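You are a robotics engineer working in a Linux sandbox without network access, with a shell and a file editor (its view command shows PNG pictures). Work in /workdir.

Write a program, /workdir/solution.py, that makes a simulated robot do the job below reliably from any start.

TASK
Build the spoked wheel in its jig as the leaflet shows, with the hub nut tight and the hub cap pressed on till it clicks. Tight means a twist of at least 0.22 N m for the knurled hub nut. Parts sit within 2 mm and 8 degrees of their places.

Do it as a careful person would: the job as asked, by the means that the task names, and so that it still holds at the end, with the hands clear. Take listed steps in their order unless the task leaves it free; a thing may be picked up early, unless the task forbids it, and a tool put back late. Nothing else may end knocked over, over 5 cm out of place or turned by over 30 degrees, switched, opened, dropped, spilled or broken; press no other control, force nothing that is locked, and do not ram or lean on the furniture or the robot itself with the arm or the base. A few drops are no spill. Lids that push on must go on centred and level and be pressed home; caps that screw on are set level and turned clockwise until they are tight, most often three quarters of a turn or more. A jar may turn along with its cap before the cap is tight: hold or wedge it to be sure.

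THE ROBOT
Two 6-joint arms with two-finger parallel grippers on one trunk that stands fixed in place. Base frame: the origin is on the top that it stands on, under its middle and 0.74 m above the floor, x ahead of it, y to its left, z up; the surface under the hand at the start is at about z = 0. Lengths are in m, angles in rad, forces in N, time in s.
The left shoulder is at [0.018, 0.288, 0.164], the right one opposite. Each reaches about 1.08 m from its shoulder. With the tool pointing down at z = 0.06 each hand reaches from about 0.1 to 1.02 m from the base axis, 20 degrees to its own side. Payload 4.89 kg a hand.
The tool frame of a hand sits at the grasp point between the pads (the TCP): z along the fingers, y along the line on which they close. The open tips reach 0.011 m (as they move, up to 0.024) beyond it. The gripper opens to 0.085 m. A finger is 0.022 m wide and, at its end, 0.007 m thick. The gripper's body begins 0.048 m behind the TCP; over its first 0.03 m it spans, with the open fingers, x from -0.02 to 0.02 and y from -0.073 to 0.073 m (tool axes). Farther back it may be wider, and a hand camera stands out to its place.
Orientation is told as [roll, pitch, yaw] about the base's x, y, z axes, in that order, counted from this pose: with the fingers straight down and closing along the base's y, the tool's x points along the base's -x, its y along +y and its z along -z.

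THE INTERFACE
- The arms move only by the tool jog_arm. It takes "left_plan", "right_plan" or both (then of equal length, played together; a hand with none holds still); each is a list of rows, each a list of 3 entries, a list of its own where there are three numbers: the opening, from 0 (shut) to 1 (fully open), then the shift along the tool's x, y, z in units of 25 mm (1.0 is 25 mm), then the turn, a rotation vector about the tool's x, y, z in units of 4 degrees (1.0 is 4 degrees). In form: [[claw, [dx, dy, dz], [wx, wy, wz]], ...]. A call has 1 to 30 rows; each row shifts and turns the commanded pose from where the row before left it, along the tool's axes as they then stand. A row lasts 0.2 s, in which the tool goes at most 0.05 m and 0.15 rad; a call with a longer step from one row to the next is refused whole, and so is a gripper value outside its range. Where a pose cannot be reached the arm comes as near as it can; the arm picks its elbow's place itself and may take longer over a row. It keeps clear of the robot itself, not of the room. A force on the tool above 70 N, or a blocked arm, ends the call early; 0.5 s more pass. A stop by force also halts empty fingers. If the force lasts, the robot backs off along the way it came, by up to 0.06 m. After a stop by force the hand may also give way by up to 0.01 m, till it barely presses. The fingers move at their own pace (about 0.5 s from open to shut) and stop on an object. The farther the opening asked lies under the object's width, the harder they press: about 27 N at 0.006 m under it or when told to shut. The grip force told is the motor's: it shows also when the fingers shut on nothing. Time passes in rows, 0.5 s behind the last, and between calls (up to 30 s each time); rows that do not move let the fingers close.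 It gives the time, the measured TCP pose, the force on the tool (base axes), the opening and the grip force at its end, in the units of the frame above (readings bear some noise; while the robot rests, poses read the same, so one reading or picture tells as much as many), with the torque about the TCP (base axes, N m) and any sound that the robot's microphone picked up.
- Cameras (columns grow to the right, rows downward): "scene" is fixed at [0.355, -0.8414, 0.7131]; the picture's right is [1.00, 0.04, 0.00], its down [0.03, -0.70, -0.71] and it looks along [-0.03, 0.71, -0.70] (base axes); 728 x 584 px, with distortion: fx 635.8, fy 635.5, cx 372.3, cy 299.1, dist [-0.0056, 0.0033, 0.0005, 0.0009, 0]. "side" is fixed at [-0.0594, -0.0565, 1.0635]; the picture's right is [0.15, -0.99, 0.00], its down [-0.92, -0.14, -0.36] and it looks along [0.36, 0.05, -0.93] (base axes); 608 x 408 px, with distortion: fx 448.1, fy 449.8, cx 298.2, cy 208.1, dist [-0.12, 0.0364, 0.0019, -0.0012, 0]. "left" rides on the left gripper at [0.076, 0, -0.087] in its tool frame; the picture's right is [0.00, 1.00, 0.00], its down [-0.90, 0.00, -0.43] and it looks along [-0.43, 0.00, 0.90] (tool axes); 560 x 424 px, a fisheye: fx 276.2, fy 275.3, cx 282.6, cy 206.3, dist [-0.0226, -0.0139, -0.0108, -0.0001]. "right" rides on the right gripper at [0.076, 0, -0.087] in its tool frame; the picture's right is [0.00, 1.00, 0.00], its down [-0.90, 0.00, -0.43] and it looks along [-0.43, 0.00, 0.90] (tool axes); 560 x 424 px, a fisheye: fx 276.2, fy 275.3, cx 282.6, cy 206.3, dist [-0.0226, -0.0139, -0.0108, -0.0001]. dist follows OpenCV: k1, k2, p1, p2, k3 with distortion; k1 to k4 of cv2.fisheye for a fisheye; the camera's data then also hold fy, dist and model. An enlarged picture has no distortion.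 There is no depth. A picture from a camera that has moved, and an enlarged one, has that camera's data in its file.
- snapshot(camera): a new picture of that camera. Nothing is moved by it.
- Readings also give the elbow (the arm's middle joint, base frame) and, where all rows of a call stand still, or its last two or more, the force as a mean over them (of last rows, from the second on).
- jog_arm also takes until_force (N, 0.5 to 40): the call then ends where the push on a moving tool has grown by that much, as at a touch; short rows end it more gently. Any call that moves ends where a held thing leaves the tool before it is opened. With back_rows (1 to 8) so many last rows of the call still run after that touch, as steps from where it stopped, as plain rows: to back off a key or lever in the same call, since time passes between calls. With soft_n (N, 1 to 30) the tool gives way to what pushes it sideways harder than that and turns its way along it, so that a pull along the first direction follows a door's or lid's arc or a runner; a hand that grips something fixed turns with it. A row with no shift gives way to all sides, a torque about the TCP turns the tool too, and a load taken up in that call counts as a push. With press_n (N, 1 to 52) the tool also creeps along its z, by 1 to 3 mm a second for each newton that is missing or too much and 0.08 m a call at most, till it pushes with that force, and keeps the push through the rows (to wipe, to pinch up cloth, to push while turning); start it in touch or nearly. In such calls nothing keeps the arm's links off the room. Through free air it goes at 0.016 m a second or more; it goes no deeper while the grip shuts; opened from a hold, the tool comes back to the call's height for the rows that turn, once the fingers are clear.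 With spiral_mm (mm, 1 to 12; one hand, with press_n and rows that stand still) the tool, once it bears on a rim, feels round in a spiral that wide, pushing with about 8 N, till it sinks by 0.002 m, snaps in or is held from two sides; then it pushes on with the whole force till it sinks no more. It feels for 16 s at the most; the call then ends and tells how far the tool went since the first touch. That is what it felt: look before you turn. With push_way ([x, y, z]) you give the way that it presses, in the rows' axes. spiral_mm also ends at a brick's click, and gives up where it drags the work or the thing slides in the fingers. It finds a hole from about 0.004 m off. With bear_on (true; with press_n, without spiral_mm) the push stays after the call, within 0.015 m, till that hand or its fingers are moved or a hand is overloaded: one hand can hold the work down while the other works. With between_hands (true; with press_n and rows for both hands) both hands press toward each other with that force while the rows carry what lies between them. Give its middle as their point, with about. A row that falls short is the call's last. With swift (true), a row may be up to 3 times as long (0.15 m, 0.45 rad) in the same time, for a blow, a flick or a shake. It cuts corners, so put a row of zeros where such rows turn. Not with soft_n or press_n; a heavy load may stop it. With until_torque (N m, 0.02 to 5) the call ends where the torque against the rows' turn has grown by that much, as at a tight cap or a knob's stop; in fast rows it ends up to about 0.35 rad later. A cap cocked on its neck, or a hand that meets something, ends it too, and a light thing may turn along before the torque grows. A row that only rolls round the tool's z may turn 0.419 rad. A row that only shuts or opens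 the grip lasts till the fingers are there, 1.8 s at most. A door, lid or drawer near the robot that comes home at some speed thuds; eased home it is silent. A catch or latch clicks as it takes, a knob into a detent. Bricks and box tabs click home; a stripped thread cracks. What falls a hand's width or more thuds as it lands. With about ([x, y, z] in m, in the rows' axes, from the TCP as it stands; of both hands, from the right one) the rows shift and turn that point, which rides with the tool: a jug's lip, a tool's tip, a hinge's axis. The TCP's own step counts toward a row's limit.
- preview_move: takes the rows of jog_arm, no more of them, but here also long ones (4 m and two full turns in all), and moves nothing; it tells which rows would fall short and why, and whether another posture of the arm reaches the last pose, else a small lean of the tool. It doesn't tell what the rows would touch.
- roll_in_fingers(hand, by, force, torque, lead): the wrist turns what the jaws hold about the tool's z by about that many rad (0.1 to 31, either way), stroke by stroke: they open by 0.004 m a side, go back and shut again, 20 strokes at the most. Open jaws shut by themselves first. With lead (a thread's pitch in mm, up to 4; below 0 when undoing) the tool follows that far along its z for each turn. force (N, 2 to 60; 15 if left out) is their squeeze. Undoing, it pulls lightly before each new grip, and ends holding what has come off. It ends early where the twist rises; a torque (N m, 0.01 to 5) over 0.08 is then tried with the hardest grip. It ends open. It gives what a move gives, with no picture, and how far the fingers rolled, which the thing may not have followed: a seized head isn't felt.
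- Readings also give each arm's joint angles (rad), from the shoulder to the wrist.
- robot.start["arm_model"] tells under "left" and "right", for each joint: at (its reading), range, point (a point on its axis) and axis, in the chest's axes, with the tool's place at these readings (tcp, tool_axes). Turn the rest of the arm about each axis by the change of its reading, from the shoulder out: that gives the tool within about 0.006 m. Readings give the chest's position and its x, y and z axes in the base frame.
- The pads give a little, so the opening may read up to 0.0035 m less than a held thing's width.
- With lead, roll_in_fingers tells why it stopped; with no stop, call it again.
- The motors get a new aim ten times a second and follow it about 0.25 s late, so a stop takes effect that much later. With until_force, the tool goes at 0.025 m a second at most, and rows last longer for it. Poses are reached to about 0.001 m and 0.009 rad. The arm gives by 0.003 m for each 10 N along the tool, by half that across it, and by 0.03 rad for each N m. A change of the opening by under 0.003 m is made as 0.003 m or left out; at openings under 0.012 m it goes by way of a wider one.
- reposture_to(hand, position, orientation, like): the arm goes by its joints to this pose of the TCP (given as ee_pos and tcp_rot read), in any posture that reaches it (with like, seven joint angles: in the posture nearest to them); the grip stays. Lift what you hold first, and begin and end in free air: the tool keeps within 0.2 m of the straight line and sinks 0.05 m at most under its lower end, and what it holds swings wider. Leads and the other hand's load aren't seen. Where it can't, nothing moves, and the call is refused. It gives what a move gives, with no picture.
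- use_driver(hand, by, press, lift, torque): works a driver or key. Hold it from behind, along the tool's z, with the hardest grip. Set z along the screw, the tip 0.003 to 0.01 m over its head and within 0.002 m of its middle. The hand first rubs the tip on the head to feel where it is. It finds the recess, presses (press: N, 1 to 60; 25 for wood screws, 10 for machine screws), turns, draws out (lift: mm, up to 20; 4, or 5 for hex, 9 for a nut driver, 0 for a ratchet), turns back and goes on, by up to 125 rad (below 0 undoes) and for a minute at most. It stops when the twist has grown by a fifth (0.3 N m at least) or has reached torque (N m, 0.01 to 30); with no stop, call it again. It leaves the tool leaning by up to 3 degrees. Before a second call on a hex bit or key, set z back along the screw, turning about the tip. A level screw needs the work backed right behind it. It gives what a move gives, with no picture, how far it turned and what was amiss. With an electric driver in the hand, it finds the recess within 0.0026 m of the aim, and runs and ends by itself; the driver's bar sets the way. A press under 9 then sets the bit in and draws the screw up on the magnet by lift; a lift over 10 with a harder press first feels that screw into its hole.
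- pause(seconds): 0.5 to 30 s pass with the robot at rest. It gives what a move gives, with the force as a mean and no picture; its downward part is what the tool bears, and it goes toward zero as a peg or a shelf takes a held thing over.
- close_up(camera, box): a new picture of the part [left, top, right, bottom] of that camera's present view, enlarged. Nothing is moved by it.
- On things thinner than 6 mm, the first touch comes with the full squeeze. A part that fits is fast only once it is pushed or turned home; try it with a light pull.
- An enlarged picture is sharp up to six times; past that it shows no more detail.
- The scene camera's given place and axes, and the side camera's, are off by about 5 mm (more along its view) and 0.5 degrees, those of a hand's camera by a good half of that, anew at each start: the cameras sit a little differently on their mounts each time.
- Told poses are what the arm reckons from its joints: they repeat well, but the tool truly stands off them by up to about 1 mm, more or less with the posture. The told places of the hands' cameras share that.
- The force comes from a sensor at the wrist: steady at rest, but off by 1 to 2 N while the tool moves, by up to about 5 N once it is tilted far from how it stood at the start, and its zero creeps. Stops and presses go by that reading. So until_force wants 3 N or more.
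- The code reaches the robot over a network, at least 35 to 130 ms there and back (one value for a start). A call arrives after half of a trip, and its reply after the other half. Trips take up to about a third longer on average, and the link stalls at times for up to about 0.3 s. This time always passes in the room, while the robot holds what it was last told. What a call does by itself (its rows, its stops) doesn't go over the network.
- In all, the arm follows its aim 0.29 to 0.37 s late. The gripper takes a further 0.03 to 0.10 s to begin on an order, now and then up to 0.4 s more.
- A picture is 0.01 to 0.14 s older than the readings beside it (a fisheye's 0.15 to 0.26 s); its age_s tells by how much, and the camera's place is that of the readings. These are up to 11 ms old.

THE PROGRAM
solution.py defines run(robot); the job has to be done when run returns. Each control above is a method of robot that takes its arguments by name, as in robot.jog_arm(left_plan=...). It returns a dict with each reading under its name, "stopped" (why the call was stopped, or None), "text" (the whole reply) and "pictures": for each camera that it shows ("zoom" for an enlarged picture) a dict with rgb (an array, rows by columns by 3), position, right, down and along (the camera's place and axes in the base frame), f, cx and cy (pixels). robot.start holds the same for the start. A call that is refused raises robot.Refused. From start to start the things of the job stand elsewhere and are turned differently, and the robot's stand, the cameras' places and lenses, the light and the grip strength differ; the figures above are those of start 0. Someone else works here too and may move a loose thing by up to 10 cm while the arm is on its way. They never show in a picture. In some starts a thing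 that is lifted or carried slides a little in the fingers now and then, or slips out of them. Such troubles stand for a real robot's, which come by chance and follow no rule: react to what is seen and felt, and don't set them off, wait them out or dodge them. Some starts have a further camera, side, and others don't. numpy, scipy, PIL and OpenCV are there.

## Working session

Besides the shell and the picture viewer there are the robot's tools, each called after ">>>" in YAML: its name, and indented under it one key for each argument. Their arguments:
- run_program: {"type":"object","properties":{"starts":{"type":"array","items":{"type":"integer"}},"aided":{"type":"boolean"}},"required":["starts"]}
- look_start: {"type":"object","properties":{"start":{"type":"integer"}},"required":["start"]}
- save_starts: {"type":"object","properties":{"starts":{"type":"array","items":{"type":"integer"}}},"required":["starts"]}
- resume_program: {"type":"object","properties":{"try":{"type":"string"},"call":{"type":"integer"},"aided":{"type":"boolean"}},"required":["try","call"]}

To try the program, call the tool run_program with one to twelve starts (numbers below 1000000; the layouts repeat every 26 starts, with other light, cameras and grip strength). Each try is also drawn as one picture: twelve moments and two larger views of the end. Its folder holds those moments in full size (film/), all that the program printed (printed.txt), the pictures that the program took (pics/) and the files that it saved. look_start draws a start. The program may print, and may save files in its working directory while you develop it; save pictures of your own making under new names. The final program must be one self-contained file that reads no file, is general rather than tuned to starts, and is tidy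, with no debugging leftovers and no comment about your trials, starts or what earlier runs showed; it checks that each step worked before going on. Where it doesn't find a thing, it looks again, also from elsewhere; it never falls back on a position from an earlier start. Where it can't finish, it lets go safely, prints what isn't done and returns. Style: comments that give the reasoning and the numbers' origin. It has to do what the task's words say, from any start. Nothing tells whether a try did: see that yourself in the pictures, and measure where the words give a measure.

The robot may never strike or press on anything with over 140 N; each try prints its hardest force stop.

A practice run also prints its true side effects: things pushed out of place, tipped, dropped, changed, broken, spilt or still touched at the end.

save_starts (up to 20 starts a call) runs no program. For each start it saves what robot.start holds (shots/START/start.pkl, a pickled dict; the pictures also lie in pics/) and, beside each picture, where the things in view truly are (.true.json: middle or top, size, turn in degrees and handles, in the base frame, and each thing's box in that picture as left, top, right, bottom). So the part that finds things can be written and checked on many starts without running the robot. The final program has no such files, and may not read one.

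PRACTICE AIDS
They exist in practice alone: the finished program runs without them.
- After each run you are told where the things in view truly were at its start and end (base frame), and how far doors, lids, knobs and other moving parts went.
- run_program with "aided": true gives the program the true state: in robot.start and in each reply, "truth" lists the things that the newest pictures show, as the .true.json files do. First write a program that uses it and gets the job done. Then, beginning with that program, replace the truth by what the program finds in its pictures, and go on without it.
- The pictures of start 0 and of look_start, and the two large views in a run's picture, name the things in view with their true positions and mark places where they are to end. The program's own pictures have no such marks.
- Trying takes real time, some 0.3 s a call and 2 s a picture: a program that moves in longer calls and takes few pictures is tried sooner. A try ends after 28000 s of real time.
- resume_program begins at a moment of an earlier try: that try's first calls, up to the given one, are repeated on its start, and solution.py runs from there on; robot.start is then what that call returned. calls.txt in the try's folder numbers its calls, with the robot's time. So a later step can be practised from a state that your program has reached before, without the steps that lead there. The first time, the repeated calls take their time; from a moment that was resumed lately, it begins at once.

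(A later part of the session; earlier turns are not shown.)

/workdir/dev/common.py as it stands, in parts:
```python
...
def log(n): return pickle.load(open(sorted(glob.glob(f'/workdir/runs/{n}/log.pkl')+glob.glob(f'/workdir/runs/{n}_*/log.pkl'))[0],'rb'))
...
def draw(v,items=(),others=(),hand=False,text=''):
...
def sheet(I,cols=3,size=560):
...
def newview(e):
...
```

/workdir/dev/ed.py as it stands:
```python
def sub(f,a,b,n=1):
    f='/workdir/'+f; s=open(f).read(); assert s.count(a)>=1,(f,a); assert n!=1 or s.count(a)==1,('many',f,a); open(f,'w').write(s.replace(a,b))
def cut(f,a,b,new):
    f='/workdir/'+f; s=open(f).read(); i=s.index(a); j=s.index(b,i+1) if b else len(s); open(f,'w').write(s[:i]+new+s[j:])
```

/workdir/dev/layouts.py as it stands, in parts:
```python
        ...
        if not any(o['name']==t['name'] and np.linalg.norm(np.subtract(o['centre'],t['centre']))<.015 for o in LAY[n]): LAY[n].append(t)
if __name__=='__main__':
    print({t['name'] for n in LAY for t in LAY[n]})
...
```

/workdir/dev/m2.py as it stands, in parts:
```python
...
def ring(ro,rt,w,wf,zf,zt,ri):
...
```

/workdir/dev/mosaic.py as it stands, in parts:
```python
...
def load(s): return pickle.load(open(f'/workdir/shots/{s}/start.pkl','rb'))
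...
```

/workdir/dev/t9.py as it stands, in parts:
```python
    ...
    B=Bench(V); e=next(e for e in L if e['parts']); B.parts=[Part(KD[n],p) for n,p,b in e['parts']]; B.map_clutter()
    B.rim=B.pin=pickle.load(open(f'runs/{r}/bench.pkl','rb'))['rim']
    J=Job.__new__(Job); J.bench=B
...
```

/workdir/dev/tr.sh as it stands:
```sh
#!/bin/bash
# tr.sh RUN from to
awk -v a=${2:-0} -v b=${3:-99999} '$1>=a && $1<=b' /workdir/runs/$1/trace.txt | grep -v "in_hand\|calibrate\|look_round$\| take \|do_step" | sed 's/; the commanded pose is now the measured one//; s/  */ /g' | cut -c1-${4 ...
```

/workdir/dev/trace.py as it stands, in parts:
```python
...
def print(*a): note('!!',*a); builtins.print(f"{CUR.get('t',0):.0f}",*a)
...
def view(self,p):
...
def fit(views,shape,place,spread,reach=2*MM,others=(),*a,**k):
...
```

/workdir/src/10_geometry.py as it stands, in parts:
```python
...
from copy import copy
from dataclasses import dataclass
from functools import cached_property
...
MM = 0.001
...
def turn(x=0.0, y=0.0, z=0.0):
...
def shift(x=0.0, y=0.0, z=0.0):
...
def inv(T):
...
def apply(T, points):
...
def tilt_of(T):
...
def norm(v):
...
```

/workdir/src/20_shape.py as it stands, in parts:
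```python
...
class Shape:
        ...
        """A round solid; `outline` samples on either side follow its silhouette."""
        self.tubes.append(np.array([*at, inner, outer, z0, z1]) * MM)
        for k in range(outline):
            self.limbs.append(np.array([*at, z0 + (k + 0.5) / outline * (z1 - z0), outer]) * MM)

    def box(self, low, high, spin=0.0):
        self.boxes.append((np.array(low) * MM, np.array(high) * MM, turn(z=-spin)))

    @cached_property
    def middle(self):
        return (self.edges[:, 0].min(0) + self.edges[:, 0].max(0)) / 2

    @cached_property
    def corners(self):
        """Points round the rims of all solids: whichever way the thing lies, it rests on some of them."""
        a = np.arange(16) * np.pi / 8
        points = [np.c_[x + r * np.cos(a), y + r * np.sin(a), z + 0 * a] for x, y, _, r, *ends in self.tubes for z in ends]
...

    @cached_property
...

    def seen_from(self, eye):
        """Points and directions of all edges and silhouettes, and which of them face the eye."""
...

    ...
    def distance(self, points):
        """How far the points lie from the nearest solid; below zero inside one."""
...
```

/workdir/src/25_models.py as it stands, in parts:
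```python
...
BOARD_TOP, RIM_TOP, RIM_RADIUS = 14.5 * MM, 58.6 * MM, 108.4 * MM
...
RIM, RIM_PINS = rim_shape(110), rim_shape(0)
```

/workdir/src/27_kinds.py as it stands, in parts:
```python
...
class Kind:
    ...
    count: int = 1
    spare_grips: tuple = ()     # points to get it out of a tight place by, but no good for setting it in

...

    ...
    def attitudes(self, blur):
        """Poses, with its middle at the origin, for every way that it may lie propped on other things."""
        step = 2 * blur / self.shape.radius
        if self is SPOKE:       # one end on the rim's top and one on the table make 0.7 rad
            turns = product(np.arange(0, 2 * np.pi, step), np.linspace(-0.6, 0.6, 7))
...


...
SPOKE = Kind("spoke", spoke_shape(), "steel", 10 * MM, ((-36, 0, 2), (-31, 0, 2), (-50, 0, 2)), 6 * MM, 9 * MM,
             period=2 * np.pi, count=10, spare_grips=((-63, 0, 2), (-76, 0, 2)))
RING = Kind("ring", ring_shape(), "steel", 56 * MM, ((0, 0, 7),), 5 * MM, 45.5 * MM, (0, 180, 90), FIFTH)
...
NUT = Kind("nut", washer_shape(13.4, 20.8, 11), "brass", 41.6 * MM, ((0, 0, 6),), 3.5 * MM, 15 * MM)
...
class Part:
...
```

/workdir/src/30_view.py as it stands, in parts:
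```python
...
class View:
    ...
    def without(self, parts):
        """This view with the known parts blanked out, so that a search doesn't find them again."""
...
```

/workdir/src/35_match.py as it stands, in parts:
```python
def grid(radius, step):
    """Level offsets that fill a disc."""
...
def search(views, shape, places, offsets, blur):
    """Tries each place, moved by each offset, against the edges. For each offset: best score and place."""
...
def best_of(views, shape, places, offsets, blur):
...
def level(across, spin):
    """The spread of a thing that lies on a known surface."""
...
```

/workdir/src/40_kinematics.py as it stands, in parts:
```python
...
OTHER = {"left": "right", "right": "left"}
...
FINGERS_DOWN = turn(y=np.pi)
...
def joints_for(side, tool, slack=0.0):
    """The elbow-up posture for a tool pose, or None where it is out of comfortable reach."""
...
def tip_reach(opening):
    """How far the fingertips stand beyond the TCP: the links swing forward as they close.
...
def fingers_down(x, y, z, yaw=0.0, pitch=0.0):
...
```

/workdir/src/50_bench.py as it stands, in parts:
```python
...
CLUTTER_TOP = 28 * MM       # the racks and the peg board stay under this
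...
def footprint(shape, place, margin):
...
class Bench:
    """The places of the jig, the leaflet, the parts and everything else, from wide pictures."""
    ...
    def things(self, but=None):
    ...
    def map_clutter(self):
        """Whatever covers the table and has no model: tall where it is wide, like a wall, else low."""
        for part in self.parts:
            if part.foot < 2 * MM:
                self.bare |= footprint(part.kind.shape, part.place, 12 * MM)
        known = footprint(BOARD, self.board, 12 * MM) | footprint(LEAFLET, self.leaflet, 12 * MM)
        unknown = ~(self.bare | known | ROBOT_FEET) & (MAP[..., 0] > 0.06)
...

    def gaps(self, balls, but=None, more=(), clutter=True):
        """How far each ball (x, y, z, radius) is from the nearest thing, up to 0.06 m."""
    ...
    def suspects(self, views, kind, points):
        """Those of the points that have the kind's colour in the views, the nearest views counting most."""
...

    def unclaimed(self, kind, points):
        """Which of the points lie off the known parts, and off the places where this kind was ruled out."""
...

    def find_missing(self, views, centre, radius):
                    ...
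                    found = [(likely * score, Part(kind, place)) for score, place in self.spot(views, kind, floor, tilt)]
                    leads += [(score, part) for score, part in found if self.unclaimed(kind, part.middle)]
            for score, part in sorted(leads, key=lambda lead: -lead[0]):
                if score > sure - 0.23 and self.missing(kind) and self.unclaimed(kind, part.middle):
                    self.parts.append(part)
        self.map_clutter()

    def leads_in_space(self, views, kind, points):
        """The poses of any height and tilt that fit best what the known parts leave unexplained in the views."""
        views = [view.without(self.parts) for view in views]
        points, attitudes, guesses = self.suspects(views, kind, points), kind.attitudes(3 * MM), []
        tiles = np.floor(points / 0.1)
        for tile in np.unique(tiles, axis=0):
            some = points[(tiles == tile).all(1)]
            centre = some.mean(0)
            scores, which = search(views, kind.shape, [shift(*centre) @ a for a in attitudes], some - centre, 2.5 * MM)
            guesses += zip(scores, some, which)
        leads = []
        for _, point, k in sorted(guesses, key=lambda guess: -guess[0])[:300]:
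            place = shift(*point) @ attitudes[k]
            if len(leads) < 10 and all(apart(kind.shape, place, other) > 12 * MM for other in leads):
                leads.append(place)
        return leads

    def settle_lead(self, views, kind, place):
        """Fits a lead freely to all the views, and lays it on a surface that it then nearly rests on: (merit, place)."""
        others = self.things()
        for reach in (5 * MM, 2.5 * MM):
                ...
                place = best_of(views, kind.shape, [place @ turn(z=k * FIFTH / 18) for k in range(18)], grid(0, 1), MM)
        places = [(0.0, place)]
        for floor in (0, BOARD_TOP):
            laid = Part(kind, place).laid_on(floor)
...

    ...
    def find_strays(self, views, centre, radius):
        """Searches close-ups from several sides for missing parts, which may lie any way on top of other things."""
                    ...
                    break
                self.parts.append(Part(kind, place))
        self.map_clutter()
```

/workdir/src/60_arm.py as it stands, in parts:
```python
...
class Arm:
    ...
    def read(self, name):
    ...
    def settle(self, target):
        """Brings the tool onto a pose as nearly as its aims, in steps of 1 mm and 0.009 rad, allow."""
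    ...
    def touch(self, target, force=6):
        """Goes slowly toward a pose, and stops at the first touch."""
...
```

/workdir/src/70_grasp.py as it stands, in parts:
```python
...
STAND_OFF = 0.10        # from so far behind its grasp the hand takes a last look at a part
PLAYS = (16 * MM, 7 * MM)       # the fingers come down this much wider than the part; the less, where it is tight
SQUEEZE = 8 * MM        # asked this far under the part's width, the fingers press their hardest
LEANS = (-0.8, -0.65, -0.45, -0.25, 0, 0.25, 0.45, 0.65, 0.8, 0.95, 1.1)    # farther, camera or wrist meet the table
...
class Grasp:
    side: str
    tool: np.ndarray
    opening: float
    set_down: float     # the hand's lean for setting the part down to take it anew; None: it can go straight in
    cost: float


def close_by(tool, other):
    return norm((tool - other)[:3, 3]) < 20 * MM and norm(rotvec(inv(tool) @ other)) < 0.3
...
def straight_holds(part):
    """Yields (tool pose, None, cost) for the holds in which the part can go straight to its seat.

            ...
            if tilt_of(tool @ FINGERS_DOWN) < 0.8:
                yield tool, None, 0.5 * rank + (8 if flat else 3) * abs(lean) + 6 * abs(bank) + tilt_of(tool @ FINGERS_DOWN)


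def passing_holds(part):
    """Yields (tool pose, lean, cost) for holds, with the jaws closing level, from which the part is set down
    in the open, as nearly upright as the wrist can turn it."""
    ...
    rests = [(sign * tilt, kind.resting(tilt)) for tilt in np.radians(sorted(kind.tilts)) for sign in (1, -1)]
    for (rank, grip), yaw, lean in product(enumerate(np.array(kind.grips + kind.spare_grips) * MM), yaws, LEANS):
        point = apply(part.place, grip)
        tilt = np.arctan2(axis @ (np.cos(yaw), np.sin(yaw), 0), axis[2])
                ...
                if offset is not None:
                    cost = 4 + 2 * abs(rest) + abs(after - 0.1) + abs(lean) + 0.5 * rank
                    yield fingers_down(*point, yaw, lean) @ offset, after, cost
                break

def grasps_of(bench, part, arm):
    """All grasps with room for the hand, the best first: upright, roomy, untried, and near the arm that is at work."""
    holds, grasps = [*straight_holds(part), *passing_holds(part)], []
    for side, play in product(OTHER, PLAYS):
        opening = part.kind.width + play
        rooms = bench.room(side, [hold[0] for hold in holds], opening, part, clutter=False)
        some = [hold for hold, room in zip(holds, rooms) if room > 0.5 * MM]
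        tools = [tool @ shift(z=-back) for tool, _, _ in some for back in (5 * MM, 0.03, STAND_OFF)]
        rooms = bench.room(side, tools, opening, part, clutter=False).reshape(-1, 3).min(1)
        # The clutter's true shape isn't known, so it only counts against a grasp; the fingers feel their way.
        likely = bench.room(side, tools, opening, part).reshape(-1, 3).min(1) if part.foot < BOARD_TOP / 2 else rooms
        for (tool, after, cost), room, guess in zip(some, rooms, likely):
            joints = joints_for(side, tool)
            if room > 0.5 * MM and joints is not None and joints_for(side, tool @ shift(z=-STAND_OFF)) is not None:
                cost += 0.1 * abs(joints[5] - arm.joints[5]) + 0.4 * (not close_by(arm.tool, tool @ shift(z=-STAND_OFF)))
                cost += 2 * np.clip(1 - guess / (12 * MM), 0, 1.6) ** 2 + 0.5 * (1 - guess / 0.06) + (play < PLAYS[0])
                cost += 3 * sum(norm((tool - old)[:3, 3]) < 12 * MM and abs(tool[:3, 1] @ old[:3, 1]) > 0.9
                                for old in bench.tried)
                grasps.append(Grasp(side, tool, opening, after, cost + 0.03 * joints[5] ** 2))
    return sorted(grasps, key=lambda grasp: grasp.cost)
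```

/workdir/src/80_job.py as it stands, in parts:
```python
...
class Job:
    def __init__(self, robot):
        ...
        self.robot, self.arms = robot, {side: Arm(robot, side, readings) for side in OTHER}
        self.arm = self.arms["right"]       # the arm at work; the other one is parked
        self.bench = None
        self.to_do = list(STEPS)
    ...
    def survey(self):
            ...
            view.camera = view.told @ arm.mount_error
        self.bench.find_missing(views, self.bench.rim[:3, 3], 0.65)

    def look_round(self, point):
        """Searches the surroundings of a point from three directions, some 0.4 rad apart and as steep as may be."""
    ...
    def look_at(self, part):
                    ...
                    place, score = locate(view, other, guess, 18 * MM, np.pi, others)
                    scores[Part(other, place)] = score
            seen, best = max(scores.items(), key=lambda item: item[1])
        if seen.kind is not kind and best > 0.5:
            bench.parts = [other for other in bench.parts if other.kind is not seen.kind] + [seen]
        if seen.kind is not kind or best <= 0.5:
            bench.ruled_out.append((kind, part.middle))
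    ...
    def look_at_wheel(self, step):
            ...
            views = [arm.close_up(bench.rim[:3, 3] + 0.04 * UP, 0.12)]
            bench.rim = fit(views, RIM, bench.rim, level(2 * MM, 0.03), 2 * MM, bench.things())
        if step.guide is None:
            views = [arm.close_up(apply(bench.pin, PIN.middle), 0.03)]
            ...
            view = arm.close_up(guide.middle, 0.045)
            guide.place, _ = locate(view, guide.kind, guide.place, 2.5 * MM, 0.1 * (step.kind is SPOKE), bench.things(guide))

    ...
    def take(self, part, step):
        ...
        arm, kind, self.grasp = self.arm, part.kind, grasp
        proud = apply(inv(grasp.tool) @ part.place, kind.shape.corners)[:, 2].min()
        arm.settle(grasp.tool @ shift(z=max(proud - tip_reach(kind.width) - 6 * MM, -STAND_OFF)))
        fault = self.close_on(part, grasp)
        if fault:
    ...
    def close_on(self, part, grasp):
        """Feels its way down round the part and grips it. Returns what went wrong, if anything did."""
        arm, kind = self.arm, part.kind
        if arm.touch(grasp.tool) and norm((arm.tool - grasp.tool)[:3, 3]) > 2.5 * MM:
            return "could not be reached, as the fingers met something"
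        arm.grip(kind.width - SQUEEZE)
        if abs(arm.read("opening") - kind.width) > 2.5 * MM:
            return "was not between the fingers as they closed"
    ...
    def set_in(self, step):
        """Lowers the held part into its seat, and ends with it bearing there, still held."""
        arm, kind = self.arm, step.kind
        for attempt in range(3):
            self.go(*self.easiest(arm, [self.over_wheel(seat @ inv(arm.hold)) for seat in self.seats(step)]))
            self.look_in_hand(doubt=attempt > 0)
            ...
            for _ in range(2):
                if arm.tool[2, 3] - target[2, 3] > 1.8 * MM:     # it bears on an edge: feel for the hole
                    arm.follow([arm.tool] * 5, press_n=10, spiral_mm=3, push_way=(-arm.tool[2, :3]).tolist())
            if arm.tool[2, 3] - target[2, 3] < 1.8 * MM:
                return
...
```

```bash
cd /workdir && dev/tr.sh 023_start13 95 250; echo; dev/tr.sh 023_start2 152 180;  dev/tr.sh 023_start2 300 502
```

```text
 96.2 * jog_arm 43 {} | None | thud [339.7 137.4 151. ] [0.2, 0.5, 0.1] [-0.07, 0.04, 0.01] 0.0405
 96.2 !! hub: the hub DROPPED at [339. 138. 125.]
 96.2 look_round 
 107.7 strays #11 [339.3 137.8 20. ] gone [] new ['hub [344.9 268.8 30.7] yaw -5 tilt 0'] [0.81, 0.57, 0.56, 0.54] 32s
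 140.6 #16 look_at hub [344.4 267.9 -0. ] yaw -4.8 tilt 0.0 sup 0.94 
 146.7 touch False [0. 0.2 0.9] F [0. 0.4 0.2]
 149.8 took right [344.4 267.9 55.8] yaw 145.2 tilt 0.0 None cost 0.2 op 0.0258 32.6
 154.2 inhand [-0.4 0.5 -0.3] [ 0.1 -0.1 -0.3]
 154.2 #18 look_at_wheel RIM [306.2 -34.6 0. ] yaw -0.1 tilt 0.0 sup 0.89 
 154.2 #19 look_at_wheel PIN [305.9 -34.2 0. ] yaw -0.1 tilt 0.0 sup 0.76 
 159.3 touch True [ 0.1 -0.1 4.1] F [ 0.5 0.3 -2. ]
 159.3 seated [305.5 -34.4 15.6] yaw -72.1 tilt 0.5 short 1.1
 163.6 #20 check_seat hub [305.9 -34.3 14.5] yaw -72.3 tilt 0.0 sup 0.84 
 170.7 #21 look_at spoke [ 266.8 -191.6 20. ] yaw -0.8 tilt 0.0 sup 0.93 
 177.9 touch False [-1.2 -0.4 0. ] F [ 0.1 -0.1 1. ]
 180.9 took right [ 230.8 -191.1 40.3] yaw -0.8 tilt 0.0 None cost 0.4 op 0.0099 24.9
 182.5 * jog_arm 92 {} | None | thud [ 301.7 -105.8 144.4] [0.0, 0.3, -0.1] [-0.04, 0.0, -0.01] 0.0235
 182.5 !! lower spoke 1: the spoke DROPPED at [ 303. -106. 126.]
 182.5 look_round 
 192.2 strays #23 [ 302.9 -105.9 20. ] gone [] new ['spoke [ 232.7 -188.1 22.9] yaw -1 tilt 2'] [0.99, 0.73, 0.72, 0.72] 13s
 209.5 #28 look_at spoke [ 268.5 -188.8 20.6] yaw -1.0 tilt 1.5 sup 0.93 
 209.5 #28 look_at spoke [ 268.9 -188.8 19.6] yaw -1.0 tilt 2.2 sup 1.00 
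 216.6 touch False [ 0.1 -0. -0.4] F [0.2 0.3 0.2]
 219.6 took right [ 233.5 -188.7 41. ] yaw -1.0 tilt 2.2 None cost 0.5 op 0.0099 25.6
 222.0 inhand [-0. 0.3 -0.9] [0. 0. 0.5]
 222.0 #30 look_at_wheel RIM [306.6 -34.8 0. ] yaw -0.1 tilt 0.0 sup 0.90 
 222.0 #31 look_at_wheel hub [306.8 -34.5 14.5] yaw -72.2 tilt 0.0 sup 0.92 
 226.3 touch True [ 0.7 -0.3 5. ] F [0.1 0.1 2.1]
 243.6 * jog_arm 126 {'press_n': 10, 'spiral_mm': 3} | None | None [365.9 -34.3 44.3] [-2.6, 5.5, 9.9] [0.09, -0.06, 0.18] 0.0099
 243.6 seated [402.1 -33.1 25.8] yaw 1.5 tilt 0.8 short -0.7
 248.6 #32 check_seat spoke [402.4 -32.6 26.5] yaw 2.1 tilt 0.0 sup 0.89 
 248.6 #33 look_at_wheel RIM [306.5 -35.4 0. ] yaw -0.1 tilt 0.0 sup 0.61 
 248.6 #34 look_at_wheel hub [306.8 -35. 14.5] yaw -71.7 tilt 0.0 sup 0.92 
 248.6 !! lower spoke 1: the spoke lies askew in its seat

 152.8 !! lower spoke 2: the spoke DROPPED at [319. -59. 127.]
 152.8 look_round 
 162.5 strays #21 [318.5 -58.5 20. ] gone [] new ['spoke [328.4 -97.3 22.7] yaw 35 tilt 8'] [0.99, 0.98, 0.98, 0.98] 17s
 303.0 #46 look_at ring [432.1 275.6 0. ] yaw 43.9 tilt 0.0 sup 0.90 
 308.8 touch False [ 0.3 0.3 -0.6] F [-0.1 -0.6 0.2]
 313.6 !! ring: the ring was not between the fingers as they closed
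 313.6 look_round 
 324.8 strays #48 [432.1 275.6 20. ] gone [] new ['ring [492.1 220.2 4.7] yaw 167 tilt 173'] [0.57, 0.56, 0.56, 0.56] 38s
 396.2 mount [-0.6 -1.4 2.3] [ 2.7 -0.6 0.1]
 405.1 #57 look_at ring [490.2 220.1 12.9] yaw 135.3 tilt 173.1 sup 0.46 
 405.1 #57 look_at ring [490.4 220.3 12.6] yaw 135.2 tilt 177.9 sup 0.66 
 409.5 #58 look_at ring [490.7 221.1 12.6] yaw 159.6 tilt 177.9 sup 0.65 
 409.5 #58 look_at ring [490.7 221.1 12.6] yaw 159.4 tilt 178.8 sup 0.64 
 414.5 touch False [0.5 0.2 0.4] F [-1.2 0.3 0.9]
 417.6 took left [487.9 225.9 19.7] yaw -60.0 tilt 37.2 0.9421312690625516 cost 9.1 op 0.0556 26.3
 417.6 set_down
 424.2 touch True [ 0.8 0. 15.2] F [ 1.6 -0.1 -1.1]
 427.3 !! ring: the ring seems to lie where no hand can get at it
 427.3 look_round 
 437.5 strays #60 [445.7 275.1 20. ] gone [] new [] [0.43, 0.41, 0.4, 0.38] 35s
 437.5 parts 16 ring[300 -20 43]
 471.8 #65 look_at ring [312.4 -36.4 42.5] yaw -42.4 tilt 90.0 sup 0.16 
 471.8 #65 look_at ring [307.5 -34.1 14.5] yaw 0.4 tilt 0.0 sup 0.95 
 471.8 #65 look_at ring [303.1 -30.1 31. ] yaw -138.6 tilt 180.0 sup 0.47 
 471.8 #65 look_at ring [297.6 -27.7 42.5] yaw 156.7 tilt 90.0 sup 0.15 
 471.8 #65 look_at cover [297.9 -28.9 14.5] yaw -0.0 tilt 0.0 sup 0.44 
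 477.9 #66 look_at ring [306.6 -34.6 14.5] yaw 0.1 tilt 0.0 sup 0.82 
 483.2 touch False [ 0.1 -0.7 0.6] F [ 0.9 -0.6 0.5]
 486.4 touch True [ -0.2 0.3 -19.3] F [ 1.1 -0.9 0.8]
 489.4 !! ring: the ring is caught in the wheel
 489.4 look_round 
 500.8 strays #68 [306.3 -34.5 20. ] gone [] new ['ring [440.5 -20.3 25.1] yaw 80 tilt 69'] [0.51, 0.46, 0.46, 0.42] 13s
 500.8 !! ring: the ring seems to lie where no hand can get at it
 500.8 look_round 
```

```bash
cd /workdir && grep -h -A3 "left the tool" runs/021_start*/trace.txt | grep -o "thud.\{28\}\|ring\[[^]]*\]\|nut\[[^]]*\]" | tr '\n' ' '; python3 dev/show.py 3 520 023_start21:28,33,40 023_start2:48,60,61; python3 -c "
exec(open('dev/common.py').read())
L=log('023_start2'); print([t for t in L[61]['truth'] if 'ring' in str(t)[:80]] if isinstance(L[61]['truth'],list) else str(L[61]['truth'])[:900])"
```

```text
thud  [451.6 211.2 145.4] [0.6,  thud  [342.1 -35.2 144.3] [-0.1, [{'name': 'slotted hub ring', 'centre': [0.443, 0.273, 0.028], 'size': [0.056, 0.056, 0.016], 'yaw': 150.0, 'tilt': 90, 'foot_top_z': [-0.01, 0.066]}]
```

View /workdir/view/s.jpg

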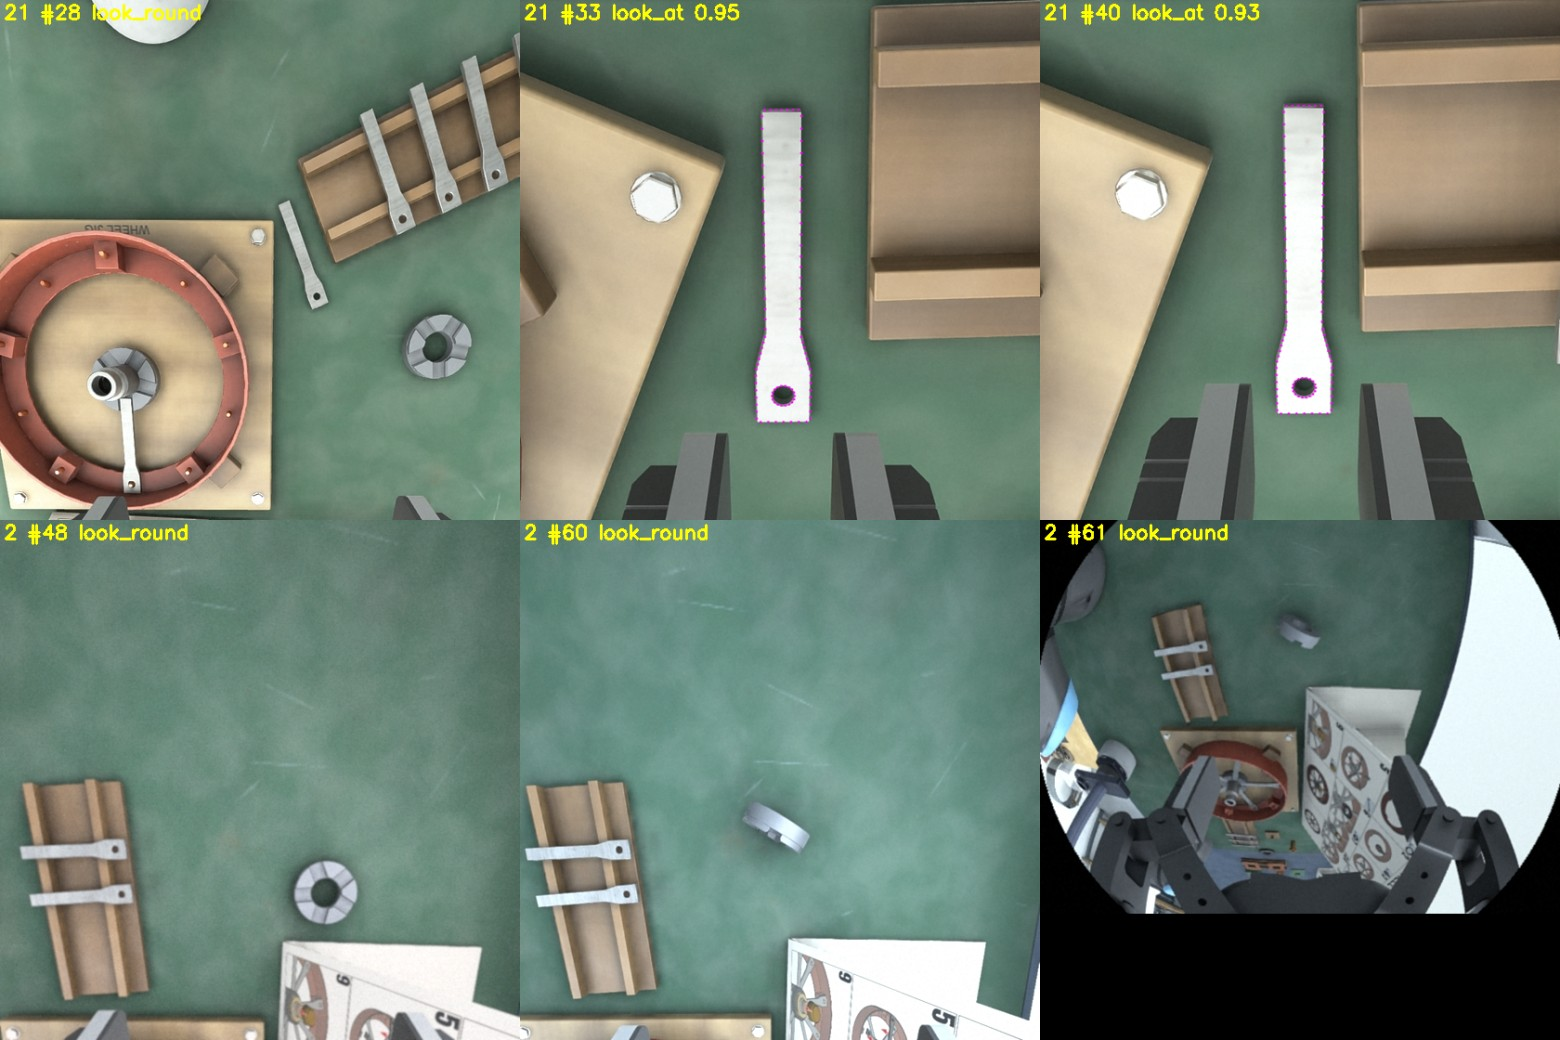

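```bash
cd /workdir && cat > /tmp/e4.py <<'E'
exec(open('/workdir/dev/ed.py').read())
sub('src/20_shape.py',"    def seen_from(",'''    @cached_property
    def core(self):
        """Points that fill its solids."""
        ticks = np.arange(-15, 16) * 3 * MM
        points = self.middle + np.array(list(product(ticks, repeat=3)))
        return points[self.distance(points) < -MM]

    def seen_from(''')
f='src/27_kinds.py'
sub(f,"    spare_grips: tuple = ()     # points to get it out of a tight place by, but no good for setting it in","    spare_grips: tuple = ()     # (point, width) in mm: good for getting it out of a tight place, not for setting it in")
sub(f,"spare_grips=((-63, 0, 2), (-76, 0, 2)))","spare_grips=(((-63, 0, 2), 10), ((-76, 0, 2), 10), ((4, 0, 2), 16)))")
sub(f,"        step = 2 * blur / self.shape.radius\n","        step = 2 * blur / self.shape.radius if self is SPOKE else 0.25\n")
f='src/50_bench.py'
sub(f,"""        for part in self.parts:
            if part.foot < 2 * MM:
                self.bare |= footprint(part.kind.shape, part.place, 12 * MM)
        known =""","""        for part in self.parts:
            if part.foot < 2 * MM:
                self.bare |= footprint(part.kind.shape, part.place, 12 * MM)
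        known =""")
sub(f,"""                    self.parts.append(part)
        self.map_clutter()
""","""                    self.parts.append(part)
""")
sub(f,"""                self.parts.append(Part(kind, place))
        self.map_clutter()
""","""                self.parts.append(Part(kind, place))
""")
sub('src/80_job.py',"self.bench.rim[:3, 3], 0.65)\n","self.bench.rim[:3, 3], 0.65)\n        self.bench.map_clutter()\n")
sub(f,"    def unclaimed(",'''    def clashes(self, part, but=None):
        """Whether a part would lie inside something else, as when the hub's flange is taken for the ring."""
        core = apply(part.place, part.kind.shape.core)
        return np.mean((self.gaps(np.c_[core, 0 * core[:, 0]], but, clutter=False) < 0) | (core[:, 2] < -MM)) > 0.25

    def unclaimed(''')
sub(f,"for score, part in found if self.unclaimed(kind, part.middle)]","for score, part in found\n                              if self.unclaimed(kind, part.middle) and not self.clashes(part)]")
cut(f,"    def leads_in_space","    def settle_lead",'''    def leads_in_space(self, views, kind, points):
        """The poses of any height and tilt that fit best what the known parts leave unexplained in the views."""
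        views = [view.without(self.parts) for view in views]
        points, leads = self.suspects(views, kind, points), []
        tiles = np.floor((points - points.min(0, initial=1)) / 0.1)
        # Seen coarsely, a part looks much the same either way round, so each third of its attitudes gives its own leads.
        for attitudes in np.array_split(kind.attitudes(3 * MM), 3):
            guesses, taken = [], []
            for tile in np.unique(tiles, axis=0):
                some = points[(tiles == tile).all(1)]
                centre = some.mean(0)
                scores, which = search(views, kind.shape, shift(*centre) @ attitudes, some - centre, 2.5 * MM)
                guesses += zip(scores, some, which)
            for _, point, k in sorted(guesses, key=lambda guess: -guess[0]):
                if len(taken) < 4 and all(norm(point - other) > 11 * MM for other in taken):
                    taken.append(point)
                    leads.append(shift(*point) @ attitudes[k])
        return leads

''')
sub(f,"""        places = [(0.0, place)]
""","""        if self.clashes(Part(kind, place)):
            return 0.0, place
        places = [(0.0, place)]
""")
f='src/70_grasp.py'
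sub(f,"    opening: float\n","    width: float        # of the part between the pads\n")
sub(f,"    side: str\n    tool: np.ndarray\n","    tool: np.ndarray\n")
sub(f,"    cost: float\n","    cost: float\n    side: str = None\n    opening: float = None\n")
sub('src/10_geometry.py',"import dataclass","import dataclass, replace")
sub(f,"Yields (tool pose, None, cost) for the holds in which","Yields the grasps in which")
sub(f,"""                yield tool, None, 0.5 * rank + (8 if flat else 3) * abs(lean) + 6 * abs(bank) + tilt_of(tool @ FINGERS_DOWN)
""","""                cost = 0.5 * rank + (8 if flat else 3) * abs(lean) + 6 * abs(bank) + tilt_of(tool @ FINGERS_DOWN)
                yield Grasp(tool, kind.width, None, cost)
""")
sub(f,"Yields (tool pose, lean, cost) for holds, with","Yields grasps, with")
sub(f,"""    for (rank, grip), yaw, lean in product(enumerate(np.array(kind.grips + kind.spare_grips) * MM), yaws, LEANS):
""","""    grips = [(np.array(grip) * MM, kind.width) for grip in kind.grips]
    grips += [(np.array(grip) * MM, width * MM) for grip, width in kind.spare_grips]
    for (rank, (grip, width)), yaw, lean in product(enumerate(grips), yaws, LEANS):
""")
sub(f,"abs(lean) + 0.5 * rank\n                    yield fingers_down(*point, yaw, lean) @ offset, after, cost","abs(lean) + 0.2 * rank\n                    yield Grasp(fingers_down(*point, yaw, lean) @ offset, width, after, cost)")
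cut(f,"def grasps_of",None,'''def grasps_of(bench, part, arm):
    """All grasps with room for the hand, the best first: upright, roomy, untried, and near the arm that is at work."""
    holds, grasps = [*straight_holds(part), *passing_holds(part)], []
    for side, play, width in product(OTHER, PLAYS, {hold.width for hold in holds}):
        some = [hold for hold in holds if hold.width == width]
        rooms = bench.room(side, [hold.tool for hold in some], width + play, part, clutter=False)
        some = [hold for hold, room in zip(some, rooms) if room > 0.5 * MM]
        tools = [hold.tool @ shift(z=-back) for hold in some for back in (5 * MM, 0.03, STAND_OFF)]
        # The clutter's true shape isn't known, so it only counts against a grasp; the fingers feel their way.
        rooms, guesses = (bench.room(side, tools, width + play, part, clutter=clutter).reshape(-1, 3).min(1)
                          for clutter in (False, part.foot < BOARD_TOP / 2))
        for hold, room, guess in zip(some, rooms, guesses):
            tool, behind = hold.tool, hold.tool @ shift(z=-STAND_OFF)
            joints = joints_for(side, tool)
            if room > 0.5 * MM and joints is not None and joints_for(side, behind) is not None:
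                travel = 0.1 * abs(joints[5] - arm.joints[5]) + 0.03 * joints[5] ** 2 + 0.4 * (not close_by(arm.tool, behind))
                cramped = 2 * np.clip(1 - guess / (12 * MM), 0, 2) ** 2 + 3 * (guess < 0) - 8 * guess + (play < PLAYS[0])
                tried = sum(norm((tool - old)[:3, 3]) < 12 * MM and abs(tool[:3, 1] @ old[:3, 1]) > 0.9 for old in bench.tried)
                grasps.append(replace(hold, cost=hold.cost + travel + cramped + 3 * tried, side=side, opening=width + play))
    return sorted(grasps, key=lambda grasp: grasp.cost)


''')
f='src/80_job.py'
sub(f,"""        proud = apply(inv(grasp.tool) @ part.place, kind.shape.corners)[:, 2].min()
        arm.settle(grasp.tool @ shift(z=max(proud - tip_reach(kind.width) - 6 * MM, -STAND_OFF)))
""","""        tips = grasp.tool @ shift(z=tip_reach(grasp.width))        # they go fast only while clear of part and clutter
        sunk = max(-apply(inv(tips) @ part.place, kind.shape.corners)[:, 2].min(), (tips[2, 3] - CLUTTER_TOP) / tips[2, 2])
        arm.settle(grasp.tool @ shift(z=-min(sunk + 6 * MM, STAND_OFF)))
""")
sub(f,"""        arm, kind = self.arm, part.kind
        if arm.touch(grasp.tool)""","""        arm = self.arm
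        if arm.touch(grasp.tool)""")
sub(f,"arm.grip(kind.width - SQUEEZE)","arm.grip(grasp.width - SQUEEZE)")
sub(f,'arm.read("opening") - kind.width) > 2.5','arm.read("opening") - grasp.width) > 2.5')
sub(f,"""            bench.rim = fit(views, RIM, bench.rim, level(2 * MM, 0.03), 2 * MM, bench.things())
""","""            rim = best_of(views, RIM_PINS, [bench.rim @ turn(z=a) for a in np.linspace(-0.1, 0.1, 21)], grid(0, 1), MM)
            bench.rim = fit(views, RIM, rim, level(2 * MM, 0.03), 2 * MM, bench.things())
""")
sub(f,"0.1 * (step.kind is SPOKE)","0.15 * (step.kind is SPOKE)")
sub(f,"""        arm, kind = self.arm, step.kind
        for attempt""","""        arm, kind = self.arm, step.kind
        slack = 1.8 * MM if kind is NUT else 3 * MM     # from so high it drops home; the nut can sit on a shoulder there
        for attempt""")
sub(f,"target[2, 3] > 1.8 * MM:","target[2, 3] > slack:")
sub(f,"target[2, 3] < 1.8 * MM:","target[2, 3] < slack:")
sub(f,"""                    scores[Part(other, place)] = score
""","""                    scores[Part(other, place)] = score
""")
sub(f,"        if seen.kind is not kind or best <= 0.5:","        if seen.kind is not kind or best <= 0.5 or bench.clashes(seen, part):")
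E
python3 /tmp/e4.py; ./build.sh
cat > dev/t13.py <<'E'
exec(open('dev/common.py').read())
cv2.setNumThreads(1)
# offline find_strays:  t13.py RUN[:idx,idx] ...
I=[]
def truth_of(L,i):
    T=[]
    for e in L[i-1:i+5][::-1]:
        for t in e['truth'] or []:
            if not any(norm(np.subtract(t['centre'],o['centre']))<.004 and t['name']==o['name'] for o in T): T.append(t)
    return T
def bench_at(r,L,i):
    B=Bench.__new__(Bench); B.__dict__.update(pickle.load(open(f'runs/{r}/bench.pkl','rb'))); e=L[i]
    B.rim=B.pin=e['hunt']['rim']; B.parts=[Part(KD[n],p,b) for n,p,b in e['parts']]; B.ruled_out=[]; B.tried=[]; return B
_sl=Bench.settle_lead; SL=[]
def sl(self,*a):
    r=_sl(self,*a); SL.append(r); return r
Bench.settle_lead=sl
if __name__=='__main__':
  for a in sys.argv[1:]:
    r,_,w=a.partition(':'); L=log(r)
    for i,e in enumerate(L):
        if 'hunt' not in e or w and str(i) not in w.split(','): continue
        B=bench_at(r,L,i); V=[newview(L[k]) for k in(i,i+2,i+4)]; old=list(B.parts); t=time.time(); SL.clear(); B.find_strays(V,e['hunt']['centre'],.14); T=truth_of(L,i)
        new=[p for p in B.parts if p not in old]
        print(r,i,f'{time.time()-t:.0f}s',[(round(float(s),2),round(np.degrees(tilt_of(p)))) for s,p in sorted(SL,key=lambda x:-x[0])[:6]],end=' ')
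        for p in new:
            x=min([x for x in T if x['name'].endswith(p.kind.name)],key=lambda x:norm(p.middle-x['centre']),default=None)
            print(p.kind.name,x and ((p.middle-x['centre'])*1e3).round(),x and x['tilt'],end=' ')
        print(); I.append(draw(V[0],[(p.kind.shape,p.place) for p in new],text=f'{r} {i}'))
  sheet(I,4,390)
E
python3 dev/t13.py 023_start2:21,48,60,68 & python3 dev/t13.py 023_start21:11,28 023_start13:11; wait
```

```text
1844 solution.py
023_start21 11 24s [(0.85, 0), (0.85, 0), (0.85, 0), (0.49, 178), (0.47, 152), (0.46, 154)] hub [ 1. -0. -0.] 0 
023_start21 28 11s [(1.04, 0), (0.63, 20), (0.57, 0), (0.49, 32), (0.38, 21), (0.37, 21)] spoke [-0. -1.  0.] 0 
023_start13 11 20s [(0.81, 0), (0.81, 0), (0.81, 0), (0.58, 166), (0.42, 148), (0.34, 154)] hub [-0.  1. -0.] 0 
023_start2 21 13s [(0.98, 9), (0.5, 8), (0.49, 9), (0.48, 25), (0.47, 6), (0.44, 5)] spoke [ 0.  1. -1.] 171 
023_start2 48 24s [(0.76, 0), (0.76, 0), (0.56, 174), (0.54, 173), (0.39, 64), (0.32, 84)] ring [-0.  1.  0.] 0 
023_start2 60 24s [(0.53, 88), (0.45, 67), (0.45, 113), (0.43, 67), (0.37, 82), (0.36, 80)] ring [   5. -124.   -4.] 90 
023_start2 68 12s [(0.58, 111), (0.57, 111), (0.57, 111), (0.55, 69), (0.51, 69), (0.49, 69)] ring [  -8. -326.   13.] 90 
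```

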